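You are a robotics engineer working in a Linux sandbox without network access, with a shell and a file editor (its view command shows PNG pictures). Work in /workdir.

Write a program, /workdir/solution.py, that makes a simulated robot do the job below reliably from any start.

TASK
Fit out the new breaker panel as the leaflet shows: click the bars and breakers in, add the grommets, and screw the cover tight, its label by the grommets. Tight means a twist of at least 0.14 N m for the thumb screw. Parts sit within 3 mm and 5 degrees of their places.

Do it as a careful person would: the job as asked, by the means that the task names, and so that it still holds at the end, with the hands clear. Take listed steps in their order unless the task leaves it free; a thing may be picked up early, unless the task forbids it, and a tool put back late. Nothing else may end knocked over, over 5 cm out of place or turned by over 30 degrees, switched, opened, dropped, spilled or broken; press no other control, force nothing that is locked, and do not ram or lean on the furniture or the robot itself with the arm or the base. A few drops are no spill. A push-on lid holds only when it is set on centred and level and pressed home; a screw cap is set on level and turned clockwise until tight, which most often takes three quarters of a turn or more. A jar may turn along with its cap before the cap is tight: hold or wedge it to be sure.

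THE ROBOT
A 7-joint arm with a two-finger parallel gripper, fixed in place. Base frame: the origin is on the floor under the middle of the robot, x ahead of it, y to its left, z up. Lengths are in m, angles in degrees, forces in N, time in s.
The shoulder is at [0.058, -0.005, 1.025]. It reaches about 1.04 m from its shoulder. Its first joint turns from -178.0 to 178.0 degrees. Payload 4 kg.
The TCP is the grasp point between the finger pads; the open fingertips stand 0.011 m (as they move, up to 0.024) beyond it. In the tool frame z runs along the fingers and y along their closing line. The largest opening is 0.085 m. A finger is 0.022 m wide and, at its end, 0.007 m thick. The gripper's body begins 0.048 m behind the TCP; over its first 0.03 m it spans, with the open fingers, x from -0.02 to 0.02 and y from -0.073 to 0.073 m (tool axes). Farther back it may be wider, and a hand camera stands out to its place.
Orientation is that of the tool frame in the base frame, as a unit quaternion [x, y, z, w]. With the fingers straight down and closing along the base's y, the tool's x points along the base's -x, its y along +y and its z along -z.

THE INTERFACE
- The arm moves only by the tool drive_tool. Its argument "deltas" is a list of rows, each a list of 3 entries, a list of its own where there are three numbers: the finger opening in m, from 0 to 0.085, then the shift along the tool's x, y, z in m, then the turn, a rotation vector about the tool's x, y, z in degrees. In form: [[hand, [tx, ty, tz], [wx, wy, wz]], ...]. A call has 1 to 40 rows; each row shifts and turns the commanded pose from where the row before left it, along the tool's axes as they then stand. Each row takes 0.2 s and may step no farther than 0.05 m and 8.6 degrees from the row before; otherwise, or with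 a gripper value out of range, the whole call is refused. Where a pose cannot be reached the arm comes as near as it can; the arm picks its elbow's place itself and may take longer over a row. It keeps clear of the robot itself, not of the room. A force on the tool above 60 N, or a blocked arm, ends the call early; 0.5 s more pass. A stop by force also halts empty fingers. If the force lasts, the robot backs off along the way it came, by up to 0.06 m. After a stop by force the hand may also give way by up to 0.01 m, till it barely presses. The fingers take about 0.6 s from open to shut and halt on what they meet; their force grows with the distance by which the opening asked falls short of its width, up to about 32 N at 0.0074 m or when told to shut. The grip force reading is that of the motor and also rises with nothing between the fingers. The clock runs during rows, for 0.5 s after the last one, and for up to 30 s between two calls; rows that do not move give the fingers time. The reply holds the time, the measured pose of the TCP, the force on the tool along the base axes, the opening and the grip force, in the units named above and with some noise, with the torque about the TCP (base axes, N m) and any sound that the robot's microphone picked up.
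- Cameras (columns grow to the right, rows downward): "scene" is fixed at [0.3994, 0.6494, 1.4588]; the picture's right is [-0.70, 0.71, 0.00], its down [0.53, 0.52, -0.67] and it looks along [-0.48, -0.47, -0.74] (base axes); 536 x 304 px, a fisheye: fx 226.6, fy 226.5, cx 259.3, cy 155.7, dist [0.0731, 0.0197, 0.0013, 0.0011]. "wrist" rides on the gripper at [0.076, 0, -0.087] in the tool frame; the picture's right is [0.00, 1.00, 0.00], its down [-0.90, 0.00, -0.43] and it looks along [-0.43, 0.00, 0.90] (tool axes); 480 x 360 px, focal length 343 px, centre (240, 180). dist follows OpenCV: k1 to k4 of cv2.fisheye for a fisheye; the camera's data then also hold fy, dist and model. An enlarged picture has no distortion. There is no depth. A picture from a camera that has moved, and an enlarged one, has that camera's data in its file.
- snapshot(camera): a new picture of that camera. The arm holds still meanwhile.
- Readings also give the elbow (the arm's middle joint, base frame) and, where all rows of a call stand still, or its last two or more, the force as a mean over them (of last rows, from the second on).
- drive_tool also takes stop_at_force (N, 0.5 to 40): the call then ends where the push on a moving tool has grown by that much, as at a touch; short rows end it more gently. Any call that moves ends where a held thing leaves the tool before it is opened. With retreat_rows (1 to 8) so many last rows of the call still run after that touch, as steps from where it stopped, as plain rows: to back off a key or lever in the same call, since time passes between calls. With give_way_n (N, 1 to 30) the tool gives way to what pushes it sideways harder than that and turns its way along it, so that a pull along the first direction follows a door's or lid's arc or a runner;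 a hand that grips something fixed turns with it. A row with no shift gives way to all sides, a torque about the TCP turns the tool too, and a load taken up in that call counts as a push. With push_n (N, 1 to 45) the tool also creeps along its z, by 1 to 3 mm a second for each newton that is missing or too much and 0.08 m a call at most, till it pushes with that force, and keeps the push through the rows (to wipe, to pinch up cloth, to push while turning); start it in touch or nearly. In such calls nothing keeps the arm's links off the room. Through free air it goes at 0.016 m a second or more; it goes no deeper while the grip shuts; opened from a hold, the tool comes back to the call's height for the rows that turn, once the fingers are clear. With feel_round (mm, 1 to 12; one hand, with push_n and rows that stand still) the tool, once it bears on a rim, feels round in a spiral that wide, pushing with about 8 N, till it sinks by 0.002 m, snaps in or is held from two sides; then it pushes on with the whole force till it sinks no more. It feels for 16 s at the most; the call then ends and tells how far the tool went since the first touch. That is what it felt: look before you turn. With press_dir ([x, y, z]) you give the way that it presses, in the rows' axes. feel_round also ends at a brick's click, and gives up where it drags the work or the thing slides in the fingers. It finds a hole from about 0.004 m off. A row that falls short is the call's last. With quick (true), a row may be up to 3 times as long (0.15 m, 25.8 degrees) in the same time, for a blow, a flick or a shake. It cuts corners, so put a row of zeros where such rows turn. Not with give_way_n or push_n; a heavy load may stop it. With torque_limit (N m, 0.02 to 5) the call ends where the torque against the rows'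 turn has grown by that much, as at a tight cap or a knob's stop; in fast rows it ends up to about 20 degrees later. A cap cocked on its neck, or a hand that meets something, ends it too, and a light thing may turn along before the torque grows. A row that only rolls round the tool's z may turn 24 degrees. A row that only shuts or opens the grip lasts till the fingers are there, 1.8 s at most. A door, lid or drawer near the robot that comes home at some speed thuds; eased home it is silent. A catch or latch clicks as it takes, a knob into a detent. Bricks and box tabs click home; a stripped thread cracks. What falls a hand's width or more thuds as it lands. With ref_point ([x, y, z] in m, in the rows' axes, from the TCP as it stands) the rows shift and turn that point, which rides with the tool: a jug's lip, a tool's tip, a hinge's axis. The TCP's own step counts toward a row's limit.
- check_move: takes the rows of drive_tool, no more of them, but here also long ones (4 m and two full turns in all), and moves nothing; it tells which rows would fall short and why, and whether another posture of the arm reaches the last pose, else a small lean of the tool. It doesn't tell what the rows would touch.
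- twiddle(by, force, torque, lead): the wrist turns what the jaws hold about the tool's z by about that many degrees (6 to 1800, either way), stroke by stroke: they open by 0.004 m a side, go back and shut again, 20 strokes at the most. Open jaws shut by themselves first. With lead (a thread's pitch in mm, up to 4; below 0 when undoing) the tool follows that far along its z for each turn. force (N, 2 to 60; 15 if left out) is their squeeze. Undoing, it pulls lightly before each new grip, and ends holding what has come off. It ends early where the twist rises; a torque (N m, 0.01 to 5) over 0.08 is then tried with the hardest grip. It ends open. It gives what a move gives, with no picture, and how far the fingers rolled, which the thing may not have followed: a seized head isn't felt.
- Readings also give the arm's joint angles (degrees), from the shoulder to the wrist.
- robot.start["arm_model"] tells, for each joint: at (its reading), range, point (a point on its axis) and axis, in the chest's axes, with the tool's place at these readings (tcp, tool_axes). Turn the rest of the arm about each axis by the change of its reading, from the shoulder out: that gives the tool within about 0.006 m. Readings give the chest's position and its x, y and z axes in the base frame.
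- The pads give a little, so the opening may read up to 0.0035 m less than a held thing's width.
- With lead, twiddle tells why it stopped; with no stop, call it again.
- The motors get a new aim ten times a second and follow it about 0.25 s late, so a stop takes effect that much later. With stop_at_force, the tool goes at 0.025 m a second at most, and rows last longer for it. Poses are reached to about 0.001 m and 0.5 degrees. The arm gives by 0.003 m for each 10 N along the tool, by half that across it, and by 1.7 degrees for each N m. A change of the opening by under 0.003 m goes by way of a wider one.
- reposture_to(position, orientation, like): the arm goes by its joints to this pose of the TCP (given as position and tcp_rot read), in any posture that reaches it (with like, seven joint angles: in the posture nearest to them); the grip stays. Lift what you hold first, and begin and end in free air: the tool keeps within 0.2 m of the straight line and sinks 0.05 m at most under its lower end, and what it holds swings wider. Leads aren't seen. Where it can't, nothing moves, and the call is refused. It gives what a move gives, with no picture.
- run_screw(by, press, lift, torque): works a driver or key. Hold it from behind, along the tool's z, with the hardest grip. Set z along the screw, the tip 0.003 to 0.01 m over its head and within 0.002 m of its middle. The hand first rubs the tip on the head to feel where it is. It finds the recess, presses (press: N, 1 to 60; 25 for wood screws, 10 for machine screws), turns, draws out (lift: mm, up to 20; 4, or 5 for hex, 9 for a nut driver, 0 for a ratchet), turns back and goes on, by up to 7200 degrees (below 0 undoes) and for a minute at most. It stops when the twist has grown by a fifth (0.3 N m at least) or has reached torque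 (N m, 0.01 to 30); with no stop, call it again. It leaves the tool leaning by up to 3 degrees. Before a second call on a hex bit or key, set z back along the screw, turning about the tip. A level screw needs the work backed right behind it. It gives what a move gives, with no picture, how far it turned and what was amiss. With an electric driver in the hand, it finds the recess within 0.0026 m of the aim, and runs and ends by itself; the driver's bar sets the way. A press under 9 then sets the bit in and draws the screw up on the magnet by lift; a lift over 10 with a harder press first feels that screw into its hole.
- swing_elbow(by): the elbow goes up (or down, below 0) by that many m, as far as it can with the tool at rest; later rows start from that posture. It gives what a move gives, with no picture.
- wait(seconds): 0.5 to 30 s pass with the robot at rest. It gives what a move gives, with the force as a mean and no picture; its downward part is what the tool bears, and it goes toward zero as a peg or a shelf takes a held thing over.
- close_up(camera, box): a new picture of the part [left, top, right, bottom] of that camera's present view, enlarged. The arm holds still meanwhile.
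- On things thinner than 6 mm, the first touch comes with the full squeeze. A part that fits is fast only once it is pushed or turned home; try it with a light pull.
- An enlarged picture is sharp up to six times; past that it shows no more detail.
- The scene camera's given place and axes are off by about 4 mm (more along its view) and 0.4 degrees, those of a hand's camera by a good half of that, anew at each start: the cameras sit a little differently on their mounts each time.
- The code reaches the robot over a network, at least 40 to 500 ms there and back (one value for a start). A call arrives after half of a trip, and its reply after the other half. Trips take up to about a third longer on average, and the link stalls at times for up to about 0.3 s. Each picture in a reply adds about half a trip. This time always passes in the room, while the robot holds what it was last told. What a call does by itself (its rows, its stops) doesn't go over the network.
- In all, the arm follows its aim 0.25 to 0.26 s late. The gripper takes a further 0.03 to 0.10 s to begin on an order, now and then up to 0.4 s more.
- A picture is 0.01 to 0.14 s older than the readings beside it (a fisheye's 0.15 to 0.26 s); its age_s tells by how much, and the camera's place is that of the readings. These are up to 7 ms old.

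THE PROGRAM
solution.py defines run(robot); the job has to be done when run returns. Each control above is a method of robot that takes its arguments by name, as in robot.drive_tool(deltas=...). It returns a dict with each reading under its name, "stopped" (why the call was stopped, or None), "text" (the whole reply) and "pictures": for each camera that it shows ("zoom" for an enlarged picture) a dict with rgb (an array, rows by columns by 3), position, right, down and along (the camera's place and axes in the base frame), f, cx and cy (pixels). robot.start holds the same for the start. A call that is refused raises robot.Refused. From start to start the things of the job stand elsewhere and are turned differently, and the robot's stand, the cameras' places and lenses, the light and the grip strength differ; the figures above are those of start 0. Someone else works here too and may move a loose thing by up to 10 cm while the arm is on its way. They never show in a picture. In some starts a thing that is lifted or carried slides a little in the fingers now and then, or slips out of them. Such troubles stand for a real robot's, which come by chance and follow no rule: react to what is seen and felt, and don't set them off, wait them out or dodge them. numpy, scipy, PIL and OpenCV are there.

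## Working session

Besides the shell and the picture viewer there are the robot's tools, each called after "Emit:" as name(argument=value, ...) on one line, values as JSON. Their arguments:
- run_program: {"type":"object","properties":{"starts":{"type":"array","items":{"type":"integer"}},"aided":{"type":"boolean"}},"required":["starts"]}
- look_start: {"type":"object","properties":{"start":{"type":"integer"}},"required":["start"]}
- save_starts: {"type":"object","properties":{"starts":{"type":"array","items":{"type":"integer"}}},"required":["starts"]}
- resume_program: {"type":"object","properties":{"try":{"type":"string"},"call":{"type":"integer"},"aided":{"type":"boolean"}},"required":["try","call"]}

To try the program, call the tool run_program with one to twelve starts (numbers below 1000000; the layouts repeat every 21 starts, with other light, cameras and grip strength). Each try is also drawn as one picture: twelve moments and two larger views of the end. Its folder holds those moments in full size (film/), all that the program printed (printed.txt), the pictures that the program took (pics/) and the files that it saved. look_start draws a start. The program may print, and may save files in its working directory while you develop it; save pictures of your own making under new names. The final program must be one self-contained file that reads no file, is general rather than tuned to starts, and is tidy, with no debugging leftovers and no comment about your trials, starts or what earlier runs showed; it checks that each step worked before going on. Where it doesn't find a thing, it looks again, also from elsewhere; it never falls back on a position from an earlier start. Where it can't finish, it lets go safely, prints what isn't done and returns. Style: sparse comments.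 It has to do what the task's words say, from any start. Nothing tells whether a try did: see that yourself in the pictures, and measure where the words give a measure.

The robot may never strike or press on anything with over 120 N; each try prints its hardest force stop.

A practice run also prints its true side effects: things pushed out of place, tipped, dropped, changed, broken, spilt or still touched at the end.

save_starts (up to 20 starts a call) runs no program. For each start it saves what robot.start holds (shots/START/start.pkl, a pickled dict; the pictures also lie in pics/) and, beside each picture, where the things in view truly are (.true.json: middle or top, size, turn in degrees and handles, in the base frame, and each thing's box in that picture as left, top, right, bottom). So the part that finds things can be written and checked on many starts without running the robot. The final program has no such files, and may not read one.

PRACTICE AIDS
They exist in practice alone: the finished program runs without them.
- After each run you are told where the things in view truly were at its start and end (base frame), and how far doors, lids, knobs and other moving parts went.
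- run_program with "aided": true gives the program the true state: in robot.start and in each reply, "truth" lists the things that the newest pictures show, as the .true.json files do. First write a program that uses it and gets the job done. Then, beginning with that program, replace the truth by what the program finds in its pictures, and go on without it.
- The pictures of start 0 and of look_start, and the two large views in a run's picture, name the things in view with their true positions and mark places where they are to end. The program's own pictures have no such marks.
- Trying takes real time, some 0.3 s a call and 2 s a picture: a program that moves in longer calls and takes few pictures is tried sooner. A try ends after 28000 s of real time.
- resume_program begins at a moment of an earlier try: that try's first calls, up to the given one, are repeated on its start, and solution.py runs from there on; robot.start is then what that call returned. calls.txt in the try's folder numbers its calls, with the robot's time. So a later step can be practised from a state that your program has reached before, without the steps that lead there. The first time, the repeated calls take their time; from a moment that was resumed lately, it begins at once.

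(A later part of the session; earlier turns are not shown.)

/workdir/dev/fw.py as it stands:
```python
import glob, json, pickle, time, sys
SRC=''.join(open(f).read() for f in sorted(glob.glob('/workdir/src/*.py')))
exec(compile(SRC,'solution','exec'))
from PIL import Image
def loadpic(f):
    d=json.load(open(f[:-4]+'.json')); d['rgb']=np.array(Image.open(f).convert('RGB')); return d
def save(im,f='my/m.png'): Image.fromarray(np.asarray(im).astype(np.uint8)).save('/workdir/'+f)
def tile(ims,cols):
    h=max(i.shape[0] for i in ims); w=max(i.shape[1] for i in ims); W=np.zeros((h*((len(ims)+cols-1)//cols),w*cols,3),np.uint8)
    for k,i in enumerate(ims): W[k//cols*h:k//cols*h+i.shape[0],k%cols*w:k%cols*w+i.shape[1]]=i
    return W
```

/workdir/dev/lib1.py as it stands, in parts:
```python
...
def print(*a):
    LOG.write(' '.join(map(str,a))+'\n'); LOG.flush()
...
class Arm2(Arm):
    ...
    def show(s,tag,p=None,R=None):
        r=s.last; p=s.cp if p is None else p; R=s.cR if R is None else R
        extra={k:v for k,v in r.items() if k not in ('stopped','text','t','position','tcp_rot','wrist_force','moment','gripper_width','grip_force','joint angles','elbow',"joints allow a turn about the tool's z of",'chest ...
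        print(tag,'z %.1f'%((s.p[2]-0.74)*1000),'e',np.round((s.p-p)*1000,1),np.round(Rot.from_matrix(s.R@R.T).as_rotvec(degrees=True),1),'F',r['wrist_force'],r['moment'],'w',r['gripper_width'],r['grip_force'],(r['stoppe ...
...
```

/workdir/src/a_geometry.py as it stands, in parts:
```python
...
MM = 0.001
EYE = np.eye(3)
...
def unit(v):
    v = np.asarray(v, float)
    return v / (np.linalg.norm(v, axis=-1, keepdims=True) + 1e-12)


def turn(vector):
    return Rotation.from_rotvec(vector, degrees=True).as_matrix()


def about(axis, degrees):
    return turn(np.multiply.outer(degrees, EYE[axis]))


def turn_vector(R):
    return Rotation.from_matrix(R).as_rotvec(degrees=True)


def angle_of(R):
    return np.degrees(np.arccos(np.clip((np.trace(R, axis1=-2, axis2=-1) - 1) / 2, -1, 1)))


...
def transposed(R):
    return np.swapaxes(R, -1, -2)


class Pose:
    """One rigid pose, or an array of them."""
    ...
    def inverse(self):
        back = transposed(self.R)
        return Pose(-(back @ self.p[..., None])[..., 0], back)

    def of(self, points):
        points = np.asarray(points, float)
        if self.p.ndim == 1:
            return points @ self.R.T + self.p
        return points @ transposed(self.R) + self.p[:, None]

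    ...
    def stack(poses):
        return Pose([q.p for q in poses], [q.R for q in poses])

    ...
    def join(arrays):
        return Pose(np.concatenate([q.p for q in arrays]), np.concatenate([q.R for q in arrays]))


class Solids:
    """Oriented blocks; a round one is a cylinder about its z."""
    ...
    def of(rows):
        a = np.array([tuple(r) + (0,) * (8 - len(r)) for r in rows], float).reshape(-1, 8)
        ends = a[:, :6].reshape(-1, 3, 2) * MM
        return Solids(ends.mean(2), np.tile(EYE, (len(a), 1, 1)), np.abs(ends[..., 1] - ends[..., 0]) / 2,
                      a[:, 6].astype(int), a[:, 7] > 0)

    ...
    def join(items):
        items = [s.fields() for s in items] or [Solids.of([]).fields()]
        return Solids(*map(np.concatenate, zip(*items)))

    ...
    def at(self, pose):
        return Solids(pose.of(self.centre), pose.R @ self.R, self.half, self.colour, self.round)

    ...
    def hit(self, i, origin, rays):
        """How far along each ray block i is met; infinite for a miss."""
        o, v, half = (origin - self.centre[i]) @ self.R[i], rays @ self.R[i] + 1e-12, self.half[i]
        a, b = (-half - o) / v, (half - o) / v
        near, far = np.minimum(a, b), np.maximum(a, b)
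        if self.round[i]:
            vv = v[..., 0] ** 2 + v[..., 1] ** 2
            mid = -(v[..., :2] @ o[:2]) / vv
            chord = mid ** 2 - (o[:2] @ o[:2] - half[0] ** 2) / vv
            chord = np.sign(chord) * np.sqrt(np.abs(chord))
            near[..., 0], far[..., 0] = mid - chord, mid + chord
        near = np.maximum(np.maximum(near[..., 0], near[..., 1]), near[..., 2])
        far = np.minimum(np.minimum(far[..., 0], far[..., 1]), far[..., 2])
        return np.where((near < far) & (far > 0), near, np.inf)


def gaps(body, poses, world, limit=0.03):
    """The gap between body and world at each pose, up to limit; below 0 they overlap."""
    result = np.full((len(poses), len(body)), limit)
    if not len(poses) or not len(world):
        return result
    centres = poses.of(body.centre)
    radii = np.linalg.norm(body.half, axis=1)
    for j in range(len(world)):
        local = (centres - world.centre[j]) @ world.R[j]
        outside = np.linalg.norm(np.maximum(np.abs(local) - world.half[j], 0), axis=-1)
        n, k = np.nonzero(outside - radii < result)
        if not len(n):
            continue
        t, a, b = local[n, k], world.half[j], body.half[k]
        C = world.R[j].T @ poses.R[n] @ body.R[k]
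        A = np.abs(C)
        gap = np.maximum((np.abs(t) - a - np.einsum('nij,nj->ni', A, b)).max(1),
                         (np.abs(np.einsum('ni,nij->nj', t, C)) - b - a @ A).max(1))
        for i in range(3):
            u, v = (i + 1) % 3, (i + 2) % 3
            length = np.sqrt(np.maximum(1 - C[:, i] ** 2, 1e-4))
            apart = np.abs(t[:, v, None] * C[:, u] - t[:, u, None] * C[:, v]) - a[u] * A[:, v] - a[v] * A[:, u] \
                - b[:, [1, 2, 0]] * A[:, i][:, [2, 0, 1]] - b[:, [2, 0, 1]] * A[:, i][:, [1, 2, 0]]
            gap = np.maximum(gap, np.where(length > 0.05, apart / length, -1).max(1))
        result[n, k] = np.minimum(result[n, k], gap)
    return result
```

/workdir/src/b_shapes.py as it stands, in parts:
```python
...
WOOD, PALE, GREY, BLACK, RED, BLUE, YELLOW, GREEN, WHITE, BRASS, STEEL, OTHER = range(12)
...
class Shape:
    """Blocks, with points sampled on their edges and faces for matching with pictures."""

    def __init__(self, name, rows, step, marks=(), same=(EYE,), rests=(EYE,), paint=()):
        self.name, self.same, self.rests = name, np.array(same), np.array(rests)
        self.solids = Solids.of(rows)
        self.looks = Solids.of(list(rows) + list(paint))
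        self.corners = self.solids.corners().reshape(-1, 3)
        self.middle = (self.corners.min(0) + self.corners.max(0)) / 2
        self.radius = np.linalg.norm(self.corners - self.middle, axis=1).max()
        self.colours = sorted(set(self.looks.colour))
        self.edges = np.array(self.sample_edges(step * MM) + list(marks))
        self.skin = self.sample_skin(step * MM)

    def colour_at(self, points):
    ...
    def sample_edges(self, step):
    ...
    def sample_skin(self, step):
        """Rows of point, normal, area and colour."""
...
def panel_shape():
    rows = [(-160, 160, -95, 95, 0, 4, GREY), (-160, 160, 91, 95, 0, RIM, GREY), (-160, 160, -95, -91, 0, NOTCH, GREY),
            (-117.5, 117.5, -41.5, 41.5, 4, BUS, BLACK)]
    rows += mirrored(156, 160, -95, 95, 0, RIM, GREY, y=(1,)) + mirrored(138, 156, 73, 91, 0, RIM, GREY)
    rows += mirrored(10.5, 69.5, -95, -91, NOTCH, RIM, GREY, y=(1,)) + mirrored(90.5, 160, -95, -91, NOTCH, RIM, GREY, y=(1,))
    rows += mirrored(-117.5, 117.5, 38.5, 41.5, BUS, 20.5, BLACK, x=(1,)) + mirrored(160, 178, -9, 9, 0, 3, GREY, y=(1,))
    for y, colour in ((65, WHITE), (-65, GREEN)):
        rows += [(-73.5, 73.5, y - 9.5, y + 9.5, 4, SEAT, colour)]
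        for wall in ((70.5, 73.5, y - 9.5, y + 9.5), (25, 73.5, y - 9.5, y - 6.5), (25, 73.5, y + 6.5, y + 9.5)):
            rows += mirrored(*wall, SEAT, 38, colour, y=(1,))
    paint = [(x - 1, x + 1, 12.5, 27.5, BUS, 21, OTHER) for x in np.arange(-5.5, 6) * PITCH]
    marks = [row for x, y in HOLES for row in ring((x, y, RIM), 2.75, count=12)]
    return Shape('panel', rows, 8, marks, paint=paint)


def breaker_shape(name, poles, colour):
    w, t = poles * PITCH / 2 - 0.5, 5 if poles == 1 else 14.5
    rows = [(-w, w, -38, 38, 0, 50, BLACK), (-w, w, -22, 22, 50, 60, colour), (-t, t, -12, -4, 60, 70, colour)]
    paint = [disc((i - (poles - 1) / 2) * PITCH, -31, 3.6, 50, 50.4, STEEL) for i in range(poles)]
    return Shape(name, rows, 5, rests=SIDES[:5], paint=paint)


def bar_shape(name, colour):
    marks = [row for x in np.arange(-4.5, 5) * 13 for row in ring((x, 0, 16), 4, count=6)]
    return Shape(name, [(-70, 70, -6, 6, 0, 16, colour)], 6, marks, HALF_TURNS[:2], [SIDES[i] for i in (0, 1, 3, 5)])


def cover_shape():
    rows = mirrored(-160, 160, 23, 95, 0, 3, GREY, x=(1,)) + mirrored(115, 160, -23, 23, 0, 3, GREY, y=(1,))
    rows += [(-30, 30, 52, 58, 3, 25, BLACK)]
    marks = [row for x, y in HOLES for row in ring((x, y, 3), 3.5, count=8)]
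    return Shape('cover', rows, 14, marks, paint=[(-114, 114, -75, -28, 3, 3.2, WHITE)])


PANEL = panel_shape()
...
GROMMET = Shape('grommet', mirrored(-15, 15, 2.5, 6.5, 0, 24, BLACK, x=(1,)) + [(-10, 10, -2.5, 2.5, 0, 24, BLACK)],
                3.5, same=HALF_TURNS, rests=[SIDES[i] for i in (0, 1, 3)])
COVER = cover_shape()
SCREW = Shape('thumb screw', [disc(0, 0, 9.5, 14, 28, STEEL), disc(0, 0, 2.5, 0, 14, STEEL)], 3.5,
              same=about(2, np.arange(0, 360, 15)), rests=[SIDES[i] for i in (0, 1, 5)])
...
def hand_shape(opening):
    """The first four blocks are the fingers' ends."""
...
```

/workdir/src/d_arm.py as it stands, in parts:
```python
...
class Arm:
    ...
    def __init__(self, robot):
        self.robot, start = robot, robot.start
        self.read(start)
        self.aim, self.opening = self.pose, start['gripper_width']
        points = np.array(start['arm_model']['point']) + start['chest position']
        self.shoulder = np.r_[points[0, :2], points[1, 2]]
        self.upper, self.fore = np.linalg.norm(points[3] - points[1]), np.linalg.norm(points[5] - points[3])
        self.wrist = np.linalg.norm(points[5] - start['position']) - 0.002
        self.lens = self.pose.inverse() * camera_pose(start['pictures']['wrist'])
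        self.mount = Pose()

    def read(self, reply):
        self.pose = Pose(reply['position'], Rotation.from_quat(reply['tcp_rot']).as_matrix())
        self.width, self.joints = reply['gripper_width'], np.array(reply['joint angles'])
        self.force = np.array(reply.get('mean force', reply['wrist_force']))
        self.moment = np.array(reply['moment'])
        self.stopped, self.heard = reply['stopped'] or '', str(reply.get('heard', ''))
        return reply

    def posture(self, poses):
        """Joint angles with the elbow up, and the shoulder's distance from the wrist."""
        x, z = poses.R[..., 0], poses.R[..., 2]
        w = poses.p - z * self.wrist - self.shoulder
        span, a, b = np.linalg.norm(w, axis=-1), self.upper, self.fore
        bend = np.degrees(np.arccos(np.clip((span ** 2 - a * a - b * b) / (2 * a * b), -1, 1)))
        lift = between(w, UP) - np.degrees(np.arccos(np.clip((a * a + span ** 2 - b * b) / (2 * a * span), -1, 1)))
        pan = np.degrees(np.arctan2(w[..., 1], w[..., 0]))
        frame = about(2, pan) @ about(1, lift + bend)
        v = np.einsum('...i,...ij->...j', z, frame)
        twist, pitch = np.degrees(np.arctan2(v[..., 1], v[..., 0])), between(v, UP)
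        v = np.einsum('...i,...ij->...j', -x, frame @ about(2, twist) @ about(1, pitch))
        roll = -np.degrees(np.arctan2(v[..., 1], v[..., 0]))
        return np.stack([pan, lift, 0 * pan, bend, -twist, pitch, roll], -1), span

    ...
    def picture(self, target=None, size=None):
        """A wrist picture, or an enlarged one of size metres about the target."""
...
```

View /workdir/my/m.png

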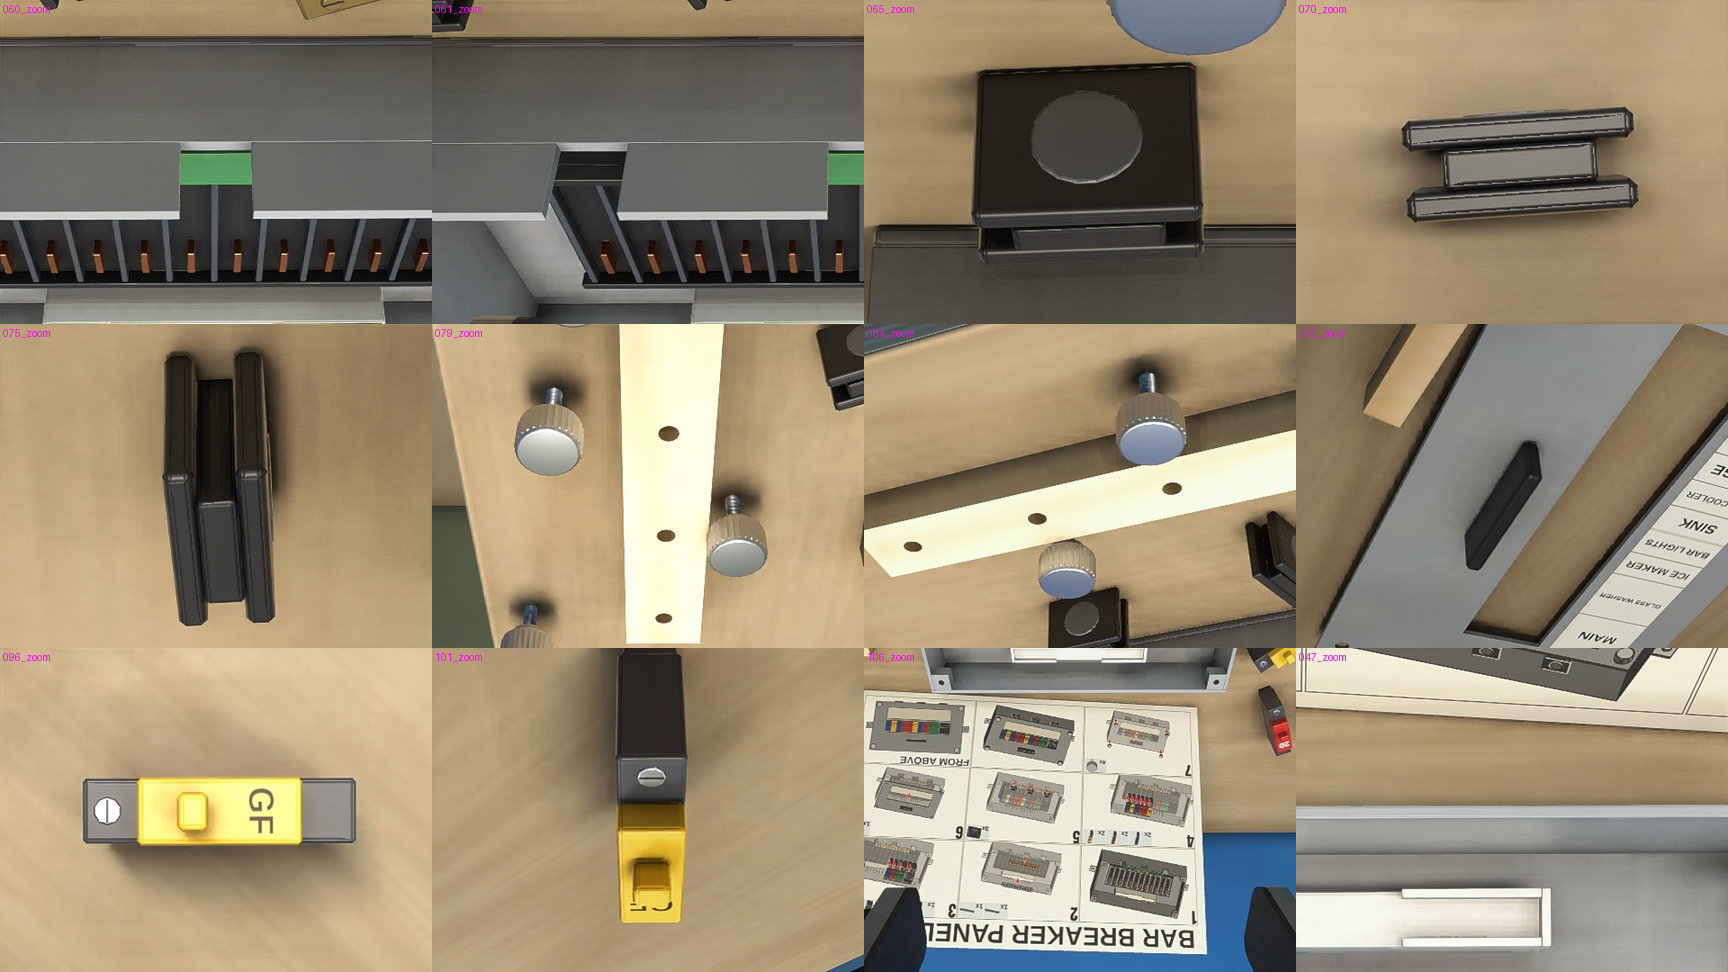

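```bash
cd /workdir; cat > src/c_vision.py <<'E'
# ---------------------------------------------------------------- pictures

# Colour, share, then mean and spread of log red/green, log blue/green and log brightness, all relative to the table.
TONES = np.array([
    (WOOD, 0.7, 0.00, 0.00, 0.00, 0.025, 0.04, 0.15),
    (WOOD, 0.3, 0.00, 0.00, -0.30, 0.03, 0.05, 0.30),
    (PALE, 1.0, -0.08, 0.08, 0.35, 0.05, 0.08, 0.15),
    (GREY, 1.0, -0.17, 0.27, -0.20, 0.04, 0.07, 0.40),
    (BLACK, 1.0, -0.15, 0.25, -1.00, 0.05, 0.08, 0.40),
    (RED, 1.0, 0.70, 0.25, -0.40, 0.25, 0.10, 0.35),
    (BLUE, 1.0, -0.40, 0.75, -0.40, 0.12, 0.20, 0.35),
    (YELLOW, 1.0, 0.03, -0.60, -0.10, 0.06, 0.22, 0.35),
    (GREEN, 1.0, -0.55, -0.10, -0.40, 0.13, 0.08, 0.35),
    (WHITE, 1.0, -0.13, 0.18, 0.35, 0.03, 0.06, 0.18),
    (BRASS, 1.0, -0.02, -0.25, 0.00, 0.06, 0.15, 0.40),
    (STEEL, 1.0, -0.17, 0.27, 0.15, 0.05, 0.08, 0.30),
    (OTHER, 1.0, -0.10, 0.10, -0.40, 0.25, 0.30, 0.60),
], np.float32)
TABLE_TONE = np.array([0.14, -0.23, 5.15], np.float32)


def camera_pose(picture):
    u, _, v = np.linalg.svd(np.array([picture['right'], picture['down'], picture['along']], float).T)
    return Pose(picture['position'], u @ v)


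def tones_of(rgb):
    r, g, b = np.moveaxis(np.log(rgb.astype(np.float32) + 20), -1, 0)
    return np.stack([r - g, b - g, (r + g + b) / 3], -1)


def table_tone(tones, guess):
    """The commonest wood-like tone of a picture, or the guess where it shows too little wood."""
    tones = tones[::3, ::3].reshape(-1, 3)
    tone = guess
    for spread in ((0.05, 0.07, 0.3), (0.035, 0.05, 0.2), (0.025, 0.035, 0.15), (0.02, 0.03, 0.12)):
        weights = np.exp(-0.5 * (((tones - tone) / spread) ** 2).sum(1))
        if weights.mean() < 0.008:
            return guess
        tone = (weights @ tones / weights.sum()).astype(np.float32)
    return tone


class View:
    """A wrist picture, prepared for matching. Colours and depths are kept at half size."""

    def __init__(self, picture, arm):
        self.arm, self.raw, self.rgb = arm, camera_pose(picture), picture['rgb']
        self.f, self.centre = picture['f'], np.array([picture['cx'], picture['cy']]) - 0.5
        self.size = np.array(self.rgb.shape[1::-1])
        self.fingers = hand_shape(arm.width)[:8].at(arm.pose)
        smooth = cv2.GaussianBlur(self.rgb.astype(np.float32), (0, 0), 0.7)
        dx, dy = cv2.Sobel(smooth, -1, 1, 0, scale=1 / 8), cv2.Sobel(smooth, -1, 0, 1, scale=1 / 8)
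        xx, xy, yy = (dx * dx).mean(2), (dx * dy).mean(2), (dy * dy).mean(2)
        field = np.dstack([xx - yy, 2 * xy]) / (xx + yy + (2.5 + 0.025 * smooth.mean(2)) ** 2)[..., None]
        self.field = cv2.resize(field, None, fx=0.5, fy=0.5, interpolation=cv2.INTER_AREA)
        tones = tones_of(cv2.resize(self.rgb, None, fx=0.5, fy=0.5, interpolation=cv2.INTER_AREA))
        self.tone = table_tone(tones, arm.tone)
        odds = np.zeros((OTHER + 1,) + tones.shape[:2], np.float32)
        for colour, share, *row in TONES:
            z = (tones - self.tone - row[:3]) / row[3:]
            odds[int(colour)] += share / np.prod(row[3:]) * (1 + np.einsum('...i,...i', z, z) / 9) ** -6
        self.odds = (odds / odds.sum(0)).astype(np.float16)
        self.depth = self.expected = self.world = None

    @property
    def pose(self):
        return self.raw * self.arm.mount

    def project(self, points):
        q = self.pose.inverse().of(points)
        return q[..., :2] / np.maximum(q[..., 2:], 1e-3) * self.f + self.centre, q[..., 2]

    def rays(self, pixels):
        return np.concatenate([(pixels - self.centre) / self.f, np.ones(pixels.shape[:-1] + (1,))], -1) @ self.pose.R.T

    def shows(self, points, margin=0):
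        pixels, depth = self.project(points)
        return (depth > 0.03) & np.all((pixels >= margin) & (pixels <= self.size - 1 - margin), -1)

    def expect(self, world):
        """Renders what is known, so that only the rest counts as evidence."""
        self.world, eye = world, self.pose.p
        shape = self.odds.shape[1:]
        rays = self.rays(np.dstack(np.meshgrid(np.arange(shape[1]), np.arange(shape[0]))) * 2 + 0.5)
        self.depth, colours = np.full(shape, 9, np.float32), np.full(shape, WOOD)
        solids = Solids.join([world, self.fingers])
        pixels, depth = self.project(solids.corners())
        low = np.where(depth.min(1, keepdims=True) > 0.01, pixels.min(1) // 2, 0)
        high = np.where(depth.min(1, keepdims=True) > 0.01, pixels.max(1) // 2 + 2, self.size)
        low, high = [np.clip(a, 0, shape[::-1]).astype(int) for a in (low, high)]
        for i in np.nonzero((high > low).all(1) & (depth.max(1) > 0))[0]:
            part = np.s_[low[i, 1]:high[i, 1], low[i, 0]:high[i, 0]]
            far = solids.hit(i, eye, rays[part]) * (i < len(world) or 1e-3)
            nearer = far < self.depth[part]
            self.depth[part][nearer], colours[part][nearer] = far[nearer], solids.colour[i]
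        self.colours = colours
        self.expected = np.zeros(shape, np.float32)
        for colour in np.unique(colours):
            near = cv2.dilate((colours == colour).astype(np.uint8), np.ones((3, 3)))
            self.expected = np.maximum(self.expected, near * self.odds[colour])
        self.depth[[0, -1]], self.depth[:, [0, -1]] = 0, 0
        return self

    def gain(self, colour):
        """By how much each pixel looks more like this colour than like what is expected there, from -1 to 1."""
        return np.clip(np.log((self.odds[colour].astype(np.float32) + 0.01) / (self.expected + 0.025)) / 2.5, -1, 1)

    def outline(self, shape, pose):
        """The shape's edge rows that the picture can show."""
        rows, eye = shape.edges, pose.inverse().of(self.pose.p)
        a, b = [np.sum((eye - rows[:, :3]) * rows[:, i:i + 3], 1) for i in (6, 9)]
        rows = rows[np.where(rows[:, 12] > 0, a * b < 0, np.maximum(a, b) > 0.01) & self.shows(pose.of(rows[:, :3]), 4)]
        own = Solids.join([shape.solids.at(pose), self.fingers] + [self.world] * (self.world is not None))
        return rows[~own.blocks(self.pose.p, pose.of(rows[:, :3]), 0.001)]

    def match(self, rows, pose, reach):
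        """For each edge row, the plane through the eye that holds the picture's nearest edge, and its strength."""
        points = pose.of(rows[:, :3])
        pixels, depth = self.project(points)
        along = unit(self.project(points + rows[:, 3:6] @ pose.R.T * 1e-4)[0] - pixels)
        across = along[:, ::-1] * [1, -1]
        spread = np.maximum(reach * self.f / depth, 0.9)[:, None]
        steps = np.arange(-int(2 * spread.max()) - 3, int(2 * spread.max()) + 4)
        grid = pixels[:, None, None] + steps[:, None, None] * across[:, None, None] \
            + np.array([-1.5, 0, 1.5])[:, None] * along[:, None, None]
        grid = grid.reshape(len(rows), -1, 2).astype(np.float32)
        profile = cv2.remap(self.rgb, grid, None, cv2.INTER_LINEAR, borderMode=cv2.BORDER_REPLICATE)
        profile = profile.reshape(len(rows), -1, 3, 3).mean(2)
        slope = np.sqrt(((profile[:, 2:] - profile[:, :-2]) ** 2).mean(-1))
        left, mid, right = slope[:, :-2], slope[:, 1:-1], slope[:, 2:]
        offsets = steps[2:-2] + 0.5 * (left - right) / np.minimum(left - 2 * mid + right, -1e-6)
        strength = mid / (mid + 10 + 0.1 * profile[:, 2:-2].mean(-1)) * ((mid >= left) & (mid > right))
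        best = np.arange(len(rows)), np.argmax(strength * np.exp(-0.5 * (offsets / spread) ** 2), 1)
        found = pixels + np.clip(offsets[best], steps[0], steps[-1])[:, None] * across
        return points, unit(np.cross(self.rays(found), self.rays(found + along))), strength[best], depth / self.f


def align(shape, pose, views, slack=(0.01,) * 3 + (0.2,) * 3, reaches=(3, 2, 1.5, 1, 0.7, 0.5), calibrate=False):
    """Fits the pose to the pictures' edges, held back by slack (m, rad); also gives the share of edges that fit."""
    outlines = [(view, view.outline(shape, pose)) for view in views]
    outlines = [(view, rows) for view, rows in outlines if len(rows) > 3]
    if not outlines:
        return pose, 0.0
    arm = views[0].arm
    prior = np.r_[slack, (0.003,) * 3 + (0.005,) * 3 if calibrate else ()] ** -2.0
    total = np.zeros(len(prior))
    if calibrate:
        total[6:] = np.r_[arm.mount.p, np.radians(turn_vector(arm.mount.R))]
    for reach in np.array(reaches) * MM:
        H, g, fits = np.diag(prior), prior * total, []
        middle = pose.of(shape.middle)
        for view, rows in outlines:
            points, normals, strength, grain = view.match(rows, pose, reach)
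            eye = view.pose
            miss = np.sum(normals * (points - eye.p), 1)
            J = np.c_[normals, np.cross(points - middle, normals)]
            if calibrate:
                J = np.c_[J, -normals @ eye.R, -np.cross(points - eye.p, normals) @ eye.R]
            weights = strength ** 2 / (1 + (miss / np.maximum(0.7 * reach, 0.6 * grain)) ** 2) ** 2 / (grain + 0.0005) ** 2
            H, g = H + J.T * weights @ J, g + J.T @ (weights * miss)
            fits.append(np.minimum(2.2 * strength, 1) * np.exp(-0.5 * (miss / (0.7 * grain + 0.0004)) ** 2))
        step = -np.linalg.solve(H, g)
        total += step
        R = turn(np.degrees(step[3:6]))
        pose = Pose(middle + step[:3] + R @ (pose.p - middle), R @ pose.R)
        if calibrate:
            arm.mount = arm.mount * Pose(step[6:9], turn(np.degrees(step[9:])))
    return pose, np.concatenate(fits).mean()


class Evidence:
    """Scores many poses of one shape against some pictures."""

    def __init__(self, shape, views, random):
        self.shape, self.views, self.random = shape, views, random
        self.gains = [np.array([view.gain(c) for c in shape.colours]) for view in views]

    def pixels(self, view, seen, points):
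        q = points.astype(np.float32) @ transposed(seen.R).astype(np.float32) + seen.p[:, None].astype(np.float32)
        scale = np.float32(view.f / 2) / np.maximum(q[..., 2], np.float32(0.01))
        height, width = view.depth.shape
        u = np.clip(q[..., 0] * scale + np.float32(view.centre[0] / 2 + 0.25), 0, width - 1).astype(np.int32)
        v = np.clip(q[..., 1] * scale + np.float32(view.centre[1] / 2 + 0.25), 0, height - 1).astype(np.int32)
        index = v * width + u
        return index, q[..., 2] < view.depth.ravel()[index] + np.float32(0.003), q

    def terms(self, poses, count):
        """Colour evidence, area seen, edge evidence and edge length seen."""
        shape = self.shape
        skin, edges = shape.skin[:count], shape.edges[:count]
        layer = np.searchsorted(shape.colours, skin[:, 7]) * self.gains[0][0].size
        share = skin[:, 6] * shape.skin[:, 6].sum() / skin[:, 6].sum()
        result = np.zeros((4, len(poses)))
        for view, gains in zip(self.views, self.gains):
            seen = view.pose.inverse() * poses
            n = np.nonzero(view.shows(poses.of([shape.middle])[:, 0], -shape.radius * view.f / 0.25))[0]
            seen = seen[n]
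            eye = seen.inverse().p
            far = np.linalg.norm(eye, axis=1)[:, None]

            def facing(rows, i):
                return (eye @ rows[:, i:i + 3].T - np.sum(rows[:, :3] * rows[:, i:i + 3], 1)) / far

            index, free, _ = self.pixels(view, seen, skin[:, :3])
            area = np.maximum(facing(skin, 3), 0) * free
            result[0, n] += (gains.ravel()[index + layer] * area) @ share
            result[1, n] += area @ share
            index, free, q = self.pixels(view, seen, edges[:, :3])
            a, b = facing(edges, 6), facing(edges, 9)
            free = free * np.where(a * b < 0, 1, (a > 0) * (edges[:, 12] == 0) * 0.7)
            t = edges[:, 3:6].astype(np.float32) @ transposed(seen.R).astype(np.float32)
            du, dv = t[..., 0] * q[..., 2] - q[..., 0] * t[..., 2], t[..., 1] * q[..., 2] - q[..., 1] * t[..., 2]
            field = view.field.reshape(-1, 2)[index]
            agree = (field[..., 0] * (dv * dv - du * du) - 2 * field[..., 1] * du * dv) / (du * du + dv * dv + 1e-12)
            length = shape.step * len(shape.edges) / len(edges)
            result[2, n] += (agree * free).sum(1) * length
            result[3, n] += free.sum(1) * length
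        return result

    def score(self, poses, count=None):
        colour, _, edge, length = self.terms(poses, count)
        return colour + (edge - 0.15 * length) * 1.5 * self.shape.step

    def guesses(self, count, turns, floor, within):
        """Poses that put a random telling point of the shape on a random pixel of its colour."""
        shape, random, poses = self.shape, self.random, []
        anchors = shape.skin[shape.skin[:, 7] == shape.key]
        maps = []
        for view, gains in zip(self.views, self.gains):
            gain = cv2.blur(gains[shape.colours.index(shape.key)], (2, 2)) * (view.depth > 0.01)
            v, u = np.nonzero(gain > 0.3)
            rays = view.rays(np.c_[u, v] * 2 + 0.5)
            keep = within(view.pose.p + rays * ((floor.level + 0.03 - view.pose.p[2]) / rays[:, 2])[:, None])
            maps.append((rays[keep], gain[v, u][keep] ** 2 / view.f ** 2))
        whole = sum(weights.sum() for _, weights in maps)
        for view, (rays, weights) in zip(self.views, maps):
            n = int(count * weights.sum() / (whole + 1e-12))
            if n:
                rays, R = rays[random.choice(len(rays), n, p=weights / weights.sum())], turns(n)
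                rows = anchors[random.integers(len(anchors), size=(n, 5))]
                facing = -np.einsum('nki,nji,nj->nk', rows[..., 3:6], R, rays) + random.random((n, 5))
                arm = np.einsum('nij,nj->ni', R, rows[np.arange(n), facing.argmax(1), :3])
                height = floor.level - (R[:, 2] @ shape.corners.T).min(1) + floor.spread * random.random(n)
                reach = (height + arm[:, 2] - view.pose.p[2]) / rays[:, 2]
                poses.append(Pose(view.pose.p + rays * reach[:, None] - arm, R))
        return floor.drop(shape, Pose.join(poses)) if poses else None

    def climb(self, poses, floor, tumble):
        """Improves each pose by random steps that grow smaller."""
        shape, random, n, tries = self.shape, self.random, len(poses), 36
        for size in (1, 0.8, 0.6, 0.45, 0.3, 0.2, 0.13, 0.08) * (1 + tumble):
            trial = poses[np.repeat(np.arange(n), tries)]
            spin = random.normal(size=(n * tries, 3)) * [tumble, tumble, 1] * size * min(1.5 / shape.radius ** 0.7, 14)
            spin[1::tries] = 0, 0, 180
            shift = random.normal(size=(n * tries, 3)) * size * (0.002 + 0.16 * shape.corners.std(0))
            spin[::tries], shift[::tries], shift[1::tries] = 0, 0, 0
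            spin[2::3] *= 0.2
            R = turn(spin) @ trial.R
            middle = trial.of([shape.middle])[:, 0] + np.einsum('nij,nj->ni', trial.R, shift)
            trial = floor.drop(shape, Pose(middle - R @ shape.middle, R))
            scores = self.score(trial, 110 if size > 0.25 else 260).reshape(n, tries)
            poses = trial[np.arange(n) * tries + scores.argmax(1)]
        return poses, scores.max(1)

    def search(self, turns, floor, within, count=3000, keep=8, tumble=False):
        """The likeliest poses, the best first."""
        poses = self.guesses(count, turns, floor, within)
        if poses is None:
            return []
        poses = poses[np.argsort(-self.score(poses, 70))[:400]]
        middles, chosen = poses.of([self.shape.middle])[:, 0], []
        for i in range(len(poses)):
            close = np.linalg.norm(middles[chosen] - middles[i], axis=1) < 0.5 * self.shape.radius + 0.005
            alike = self.shape.apart(poses.R[chosen], poses.R[i]) < 25
            if not (close & alike).any() and close.sum() < 2 + 4 * tumble and len(chosen) < keep:
                chosen.append(i)
        poses, scores = self.climb(poses[chosen], floor, tumble)
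        return [poses[i] for i in np.argsort(-scores) if scores[i] > 0]


class Floor:
    """Where a thing comes to rest: on a level, or on the known solids over it."""

    def __init__(self, level, solids=None, centre=None):
        self.level, self.spread, self.heights = level, 0, None
        if solids is not None:
            self.corner = centre[:2] - 0.4
            grid = np.dstack(np.meshgrid(*[np.arange(400) * 0.002 + c for c in self.corner], indexing='ij'))
            self.heights = np.full(grid.shape[:2], level)
            for i, corners in enumerate(solids.corners()):
                low, high = [np.clip((a[:2] - self.corner) / 0.002, 0, 400).astype(int)
                             for a in (corners.min(0), corners.max(0) + 0.002)]
                part, eye = np.s_[low[0]:high[0], low[1]:high[1]], np.r_[corners.mean(0)[:2], level + 50]
                rays = (np.dstack([grid[part], np.full(grid[part].shape[:2], level)]) - eye) / 50
                self.heights[part] = np.maximum(self.heights[part], eye[2] - solids.hit(i, eye, rays))
            self.heights, self.spread = cv2.erode(self.heights, np.ones((2, 2))), 0.06

    def drop(self, shape, poses):
        lift = self.level - (poses.R[:, 2] @ shape.corners.T).min(1)
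        if self.heights is not None:
            points = poses.of(shape.skin[:200, :3])
            cells = np.clip((points[..., :2] - self.corner) / 0.002 + 1, 0, 399).astype(int)
            lift = np.maximum(lift, (self.heights[cells[..., 0], cells[..., 1]] - points[..., 2]).max(1) + poses.p[:, 2])
        return Pose(np.c_[poses.p[:, :2], lift], poses.R)


E
python3 - <<'E'
import re
p='/workdir/src/a_geometry.py'; s=open(p).read()
s=s.replace('''        return np.where((near < far) & (far > 0), near, np.inf)
''','''        return np.where((near < far) & (far > 0), near, np.inf)

    def blocks(self, eye, points, slack):
        """Which points are hidden from the eye."""
        hidden = np.zeros(len(points), bool)
        if len(points):
            rays, far = unit(points - eye), np.linalg.norm(points - eye, axis=1)
            along = (self.centre - eye) @ rays.T
            aside = np.sum((self.centre - eye) ** 2, 1)[:, None] - along ** 2
            for i in np.nonzero((aside < np.sum(self.half ** 2, 1)[:, None]).any(1))[0]:
                hidden |= self.hit(i, eye, rays) < far - slack
        return hidden
''')
open(p,'w').write(s)
p='/workdir/src/b_shapes.py'; s=open(p).read()
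s=s.replace('''    def __init__(self, name, rows, step, marks=(), same=(EYE,), rests=(EYE,), paint=()):
        self.name, self.same, self.rests = name, np.array(same), np.array(rests)''','''    def __init__(self, name, rows, key, step, marks=(), same=(EYE,), rests=(EYE,), paint=()):
        self.name, self.key, self.step, self.same, self.rests = name, key, step * MM, np.array(same), np.array(rests)''')
s=s.replace('''        self.edges = np.array(self.sample_edges(step * MM) + list(marks))
        self.skin = self.sample_skin(step * MM)
''','''        shuffled = np.random.default_rng(0).permutation
        self.edges = shuffled(self.sample_edges(self.step) + list(marks))
        self.skin = shuffled(self.sample_skin(self.step))

    def apart(self, turns, R):
        """The angles between turns of the shape, its symmetry aside."""
        return angle_of(transposed(turns)[..., None, :, :] @ (R @ self.same)).min(-1)
''')
s=s.replace("Shape('panel', rows, 8,","Shape('panel', rows, GREEN, 8,").replace("Shape(name, rows, 5,","Shape(name, rows, colour, 5,").replace("colour)], 6, marks","colour)], colour, 6, marks").replace("Shape('cover', rows, 14,","Shape('cover', rows, GREY, 14,").replace("                3.5, same=HALF","                BLACK, 3.5, same=HALF").replace("STEEL)], 3.5,","STEEL)], STEEL, 3.5,")
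open(p,'w').write(s)
p='/workdir/src/d_arm.py'; s=open(p).read()
s=s.replace("        self.mount = Pose()\n","        self.mount, self.tone = Pose(), TABLE_TONE\n")
open(p,'w').write(s)
E
cat >> dev/fw.py <<'E'
class FakeArm:
    def __init__(s): s.mount=Pose(); s.tone=TABLE_TONE; s.width=0.085; s.lens=Pose([0.076,0,-0.0876],np.array([[0,1,0],[-0.9028,0,-0.43],[-0.43,0,0.9028]]).T)
    def view(s,pic,width=0.085):
        if isinstance(pic,str): pic=loadpic(pic)
        s.pose=camera_pose(pic)*s.lens.inverse(); s.width=width; return View(pic,s)
def draw(view,items,k=2,im=None):
    if im is None: im=cv2.resize(view.rgb,None,fx=k,fy=k,interpolation=cv2.INTER_CUBIC)
    for shape,pose,*c in items:
        rows=view.outline(shape,pose)
        for (u,v) in view.project(pose.of(rows[:,:3]))[0]:
            cv2.circle(im,(int(round((u+.5)*k-.5)),int(round((v+.5)*k-.5))),1 if k>1.5 else 0,c[0] if c else (255,0,255),-1)
    return im
PAL=np.array([(200,160,110),(255,240,190),(130,130,140),(0,0,0),(255,0,0),(0,0,255),(255,255,0),(0,170,0),(255,255,255),(190,130,0),(150,220,255),(255,0,255)],np.uint8)
E
cat > dev/t2.py <<'E'
from fw import *
rng=np.random.default_rng(0); ims=[]
for i in (2,4,6,8,10,12,13,15,16,17):
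    a=FakeArm(); t=time.time(); v=a.view(f'/workdir/shots/{i}/pics/000_wrist.png'); t1=time.time(); v.expect(Solids.of([]))
    e=Evidence(PANEL,[v],rng); res=e.search(lambda n:about(2,rng.uniform(0,360,n)),Floor(0.74),lambda p:p[:,0]>0.2,count=4000)
    t2=time.time()
    pose,q=align(PANEL,res[0],[v],(0.01,0.01,0.002,.005,.005,.1))
    T=e.terms(Pose.stack([pose]),None)[:,0]
    print(i,v.tone.round(2),pose.p.round(3),round(pose.yaw,1),round(q,2),round(T[0]/T[1],2),round(T[2]/T[3],2),'%.2f %.2f %.2f'%(t1-t,t2-t1,time.time()-t2))
    ims+= [draw(v,[(PANEL,pose)],1), cv2.resize(PAL[v.odds.argmax(0)],None,fx=2,fy=2,interpolation=0)]
save(tile(ims,4))
E
cd dev; python3 t2.py
```

```text
2 [ 0.13 -0.24  5.07] [ 0.542 -0.331  0.74 ] -90.1 0.59 0.68 0.38 0.16 0.27 0.07
4 [ 0.06 -0.16  5.12] [0.668 0.169 0.738] -45.1 0.73 0.72 0.53 0.10 0.25 0.06
6 [ 0.09 -0.17  4.99] [0.7   0.203 0.742] -45.2 0.71 0.69 0.52 0.08 0.26 0.06
8 [ 0.16 -0.25  4.91] [0.666 0.24  0.739] -45.2 0.7 0.71 0.54 0.11 0.22 0.06
10 [ 0.1  -0.22  4.94] [ 0.494 -0.349  0.741] -90.1 0.8 0.72 0.55 0.10 0.20 0.05
12 [ 0.07 -0.22  5.  ] [0.663 0.165 0.738] -45.2 0.75 0.72 0.54 0.11 0.20 0.05
13 [ 0.06 -0.2   5.07] [0.699 0.205 0.741] -45.3 0.79 0.68 0.56 0.10 0.23 0.06
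15 [ 0.08 -0.17  5.16] [0.761 0.071 0.74 ] -48.1 0.42 0.7 0.24 0.12 0.25 0.06
16 [ 0.16 -0.24  4.89] [0.649 0.188 0.739] -44.8 0.54 0.55 0.34 0.13 0.32 0.05
17 [ 0.13 -0.2   5.1 ] [0.698 0.207 0.738] -44.9 0.79 0.7 0.6 0.11 0.21 0.05
```

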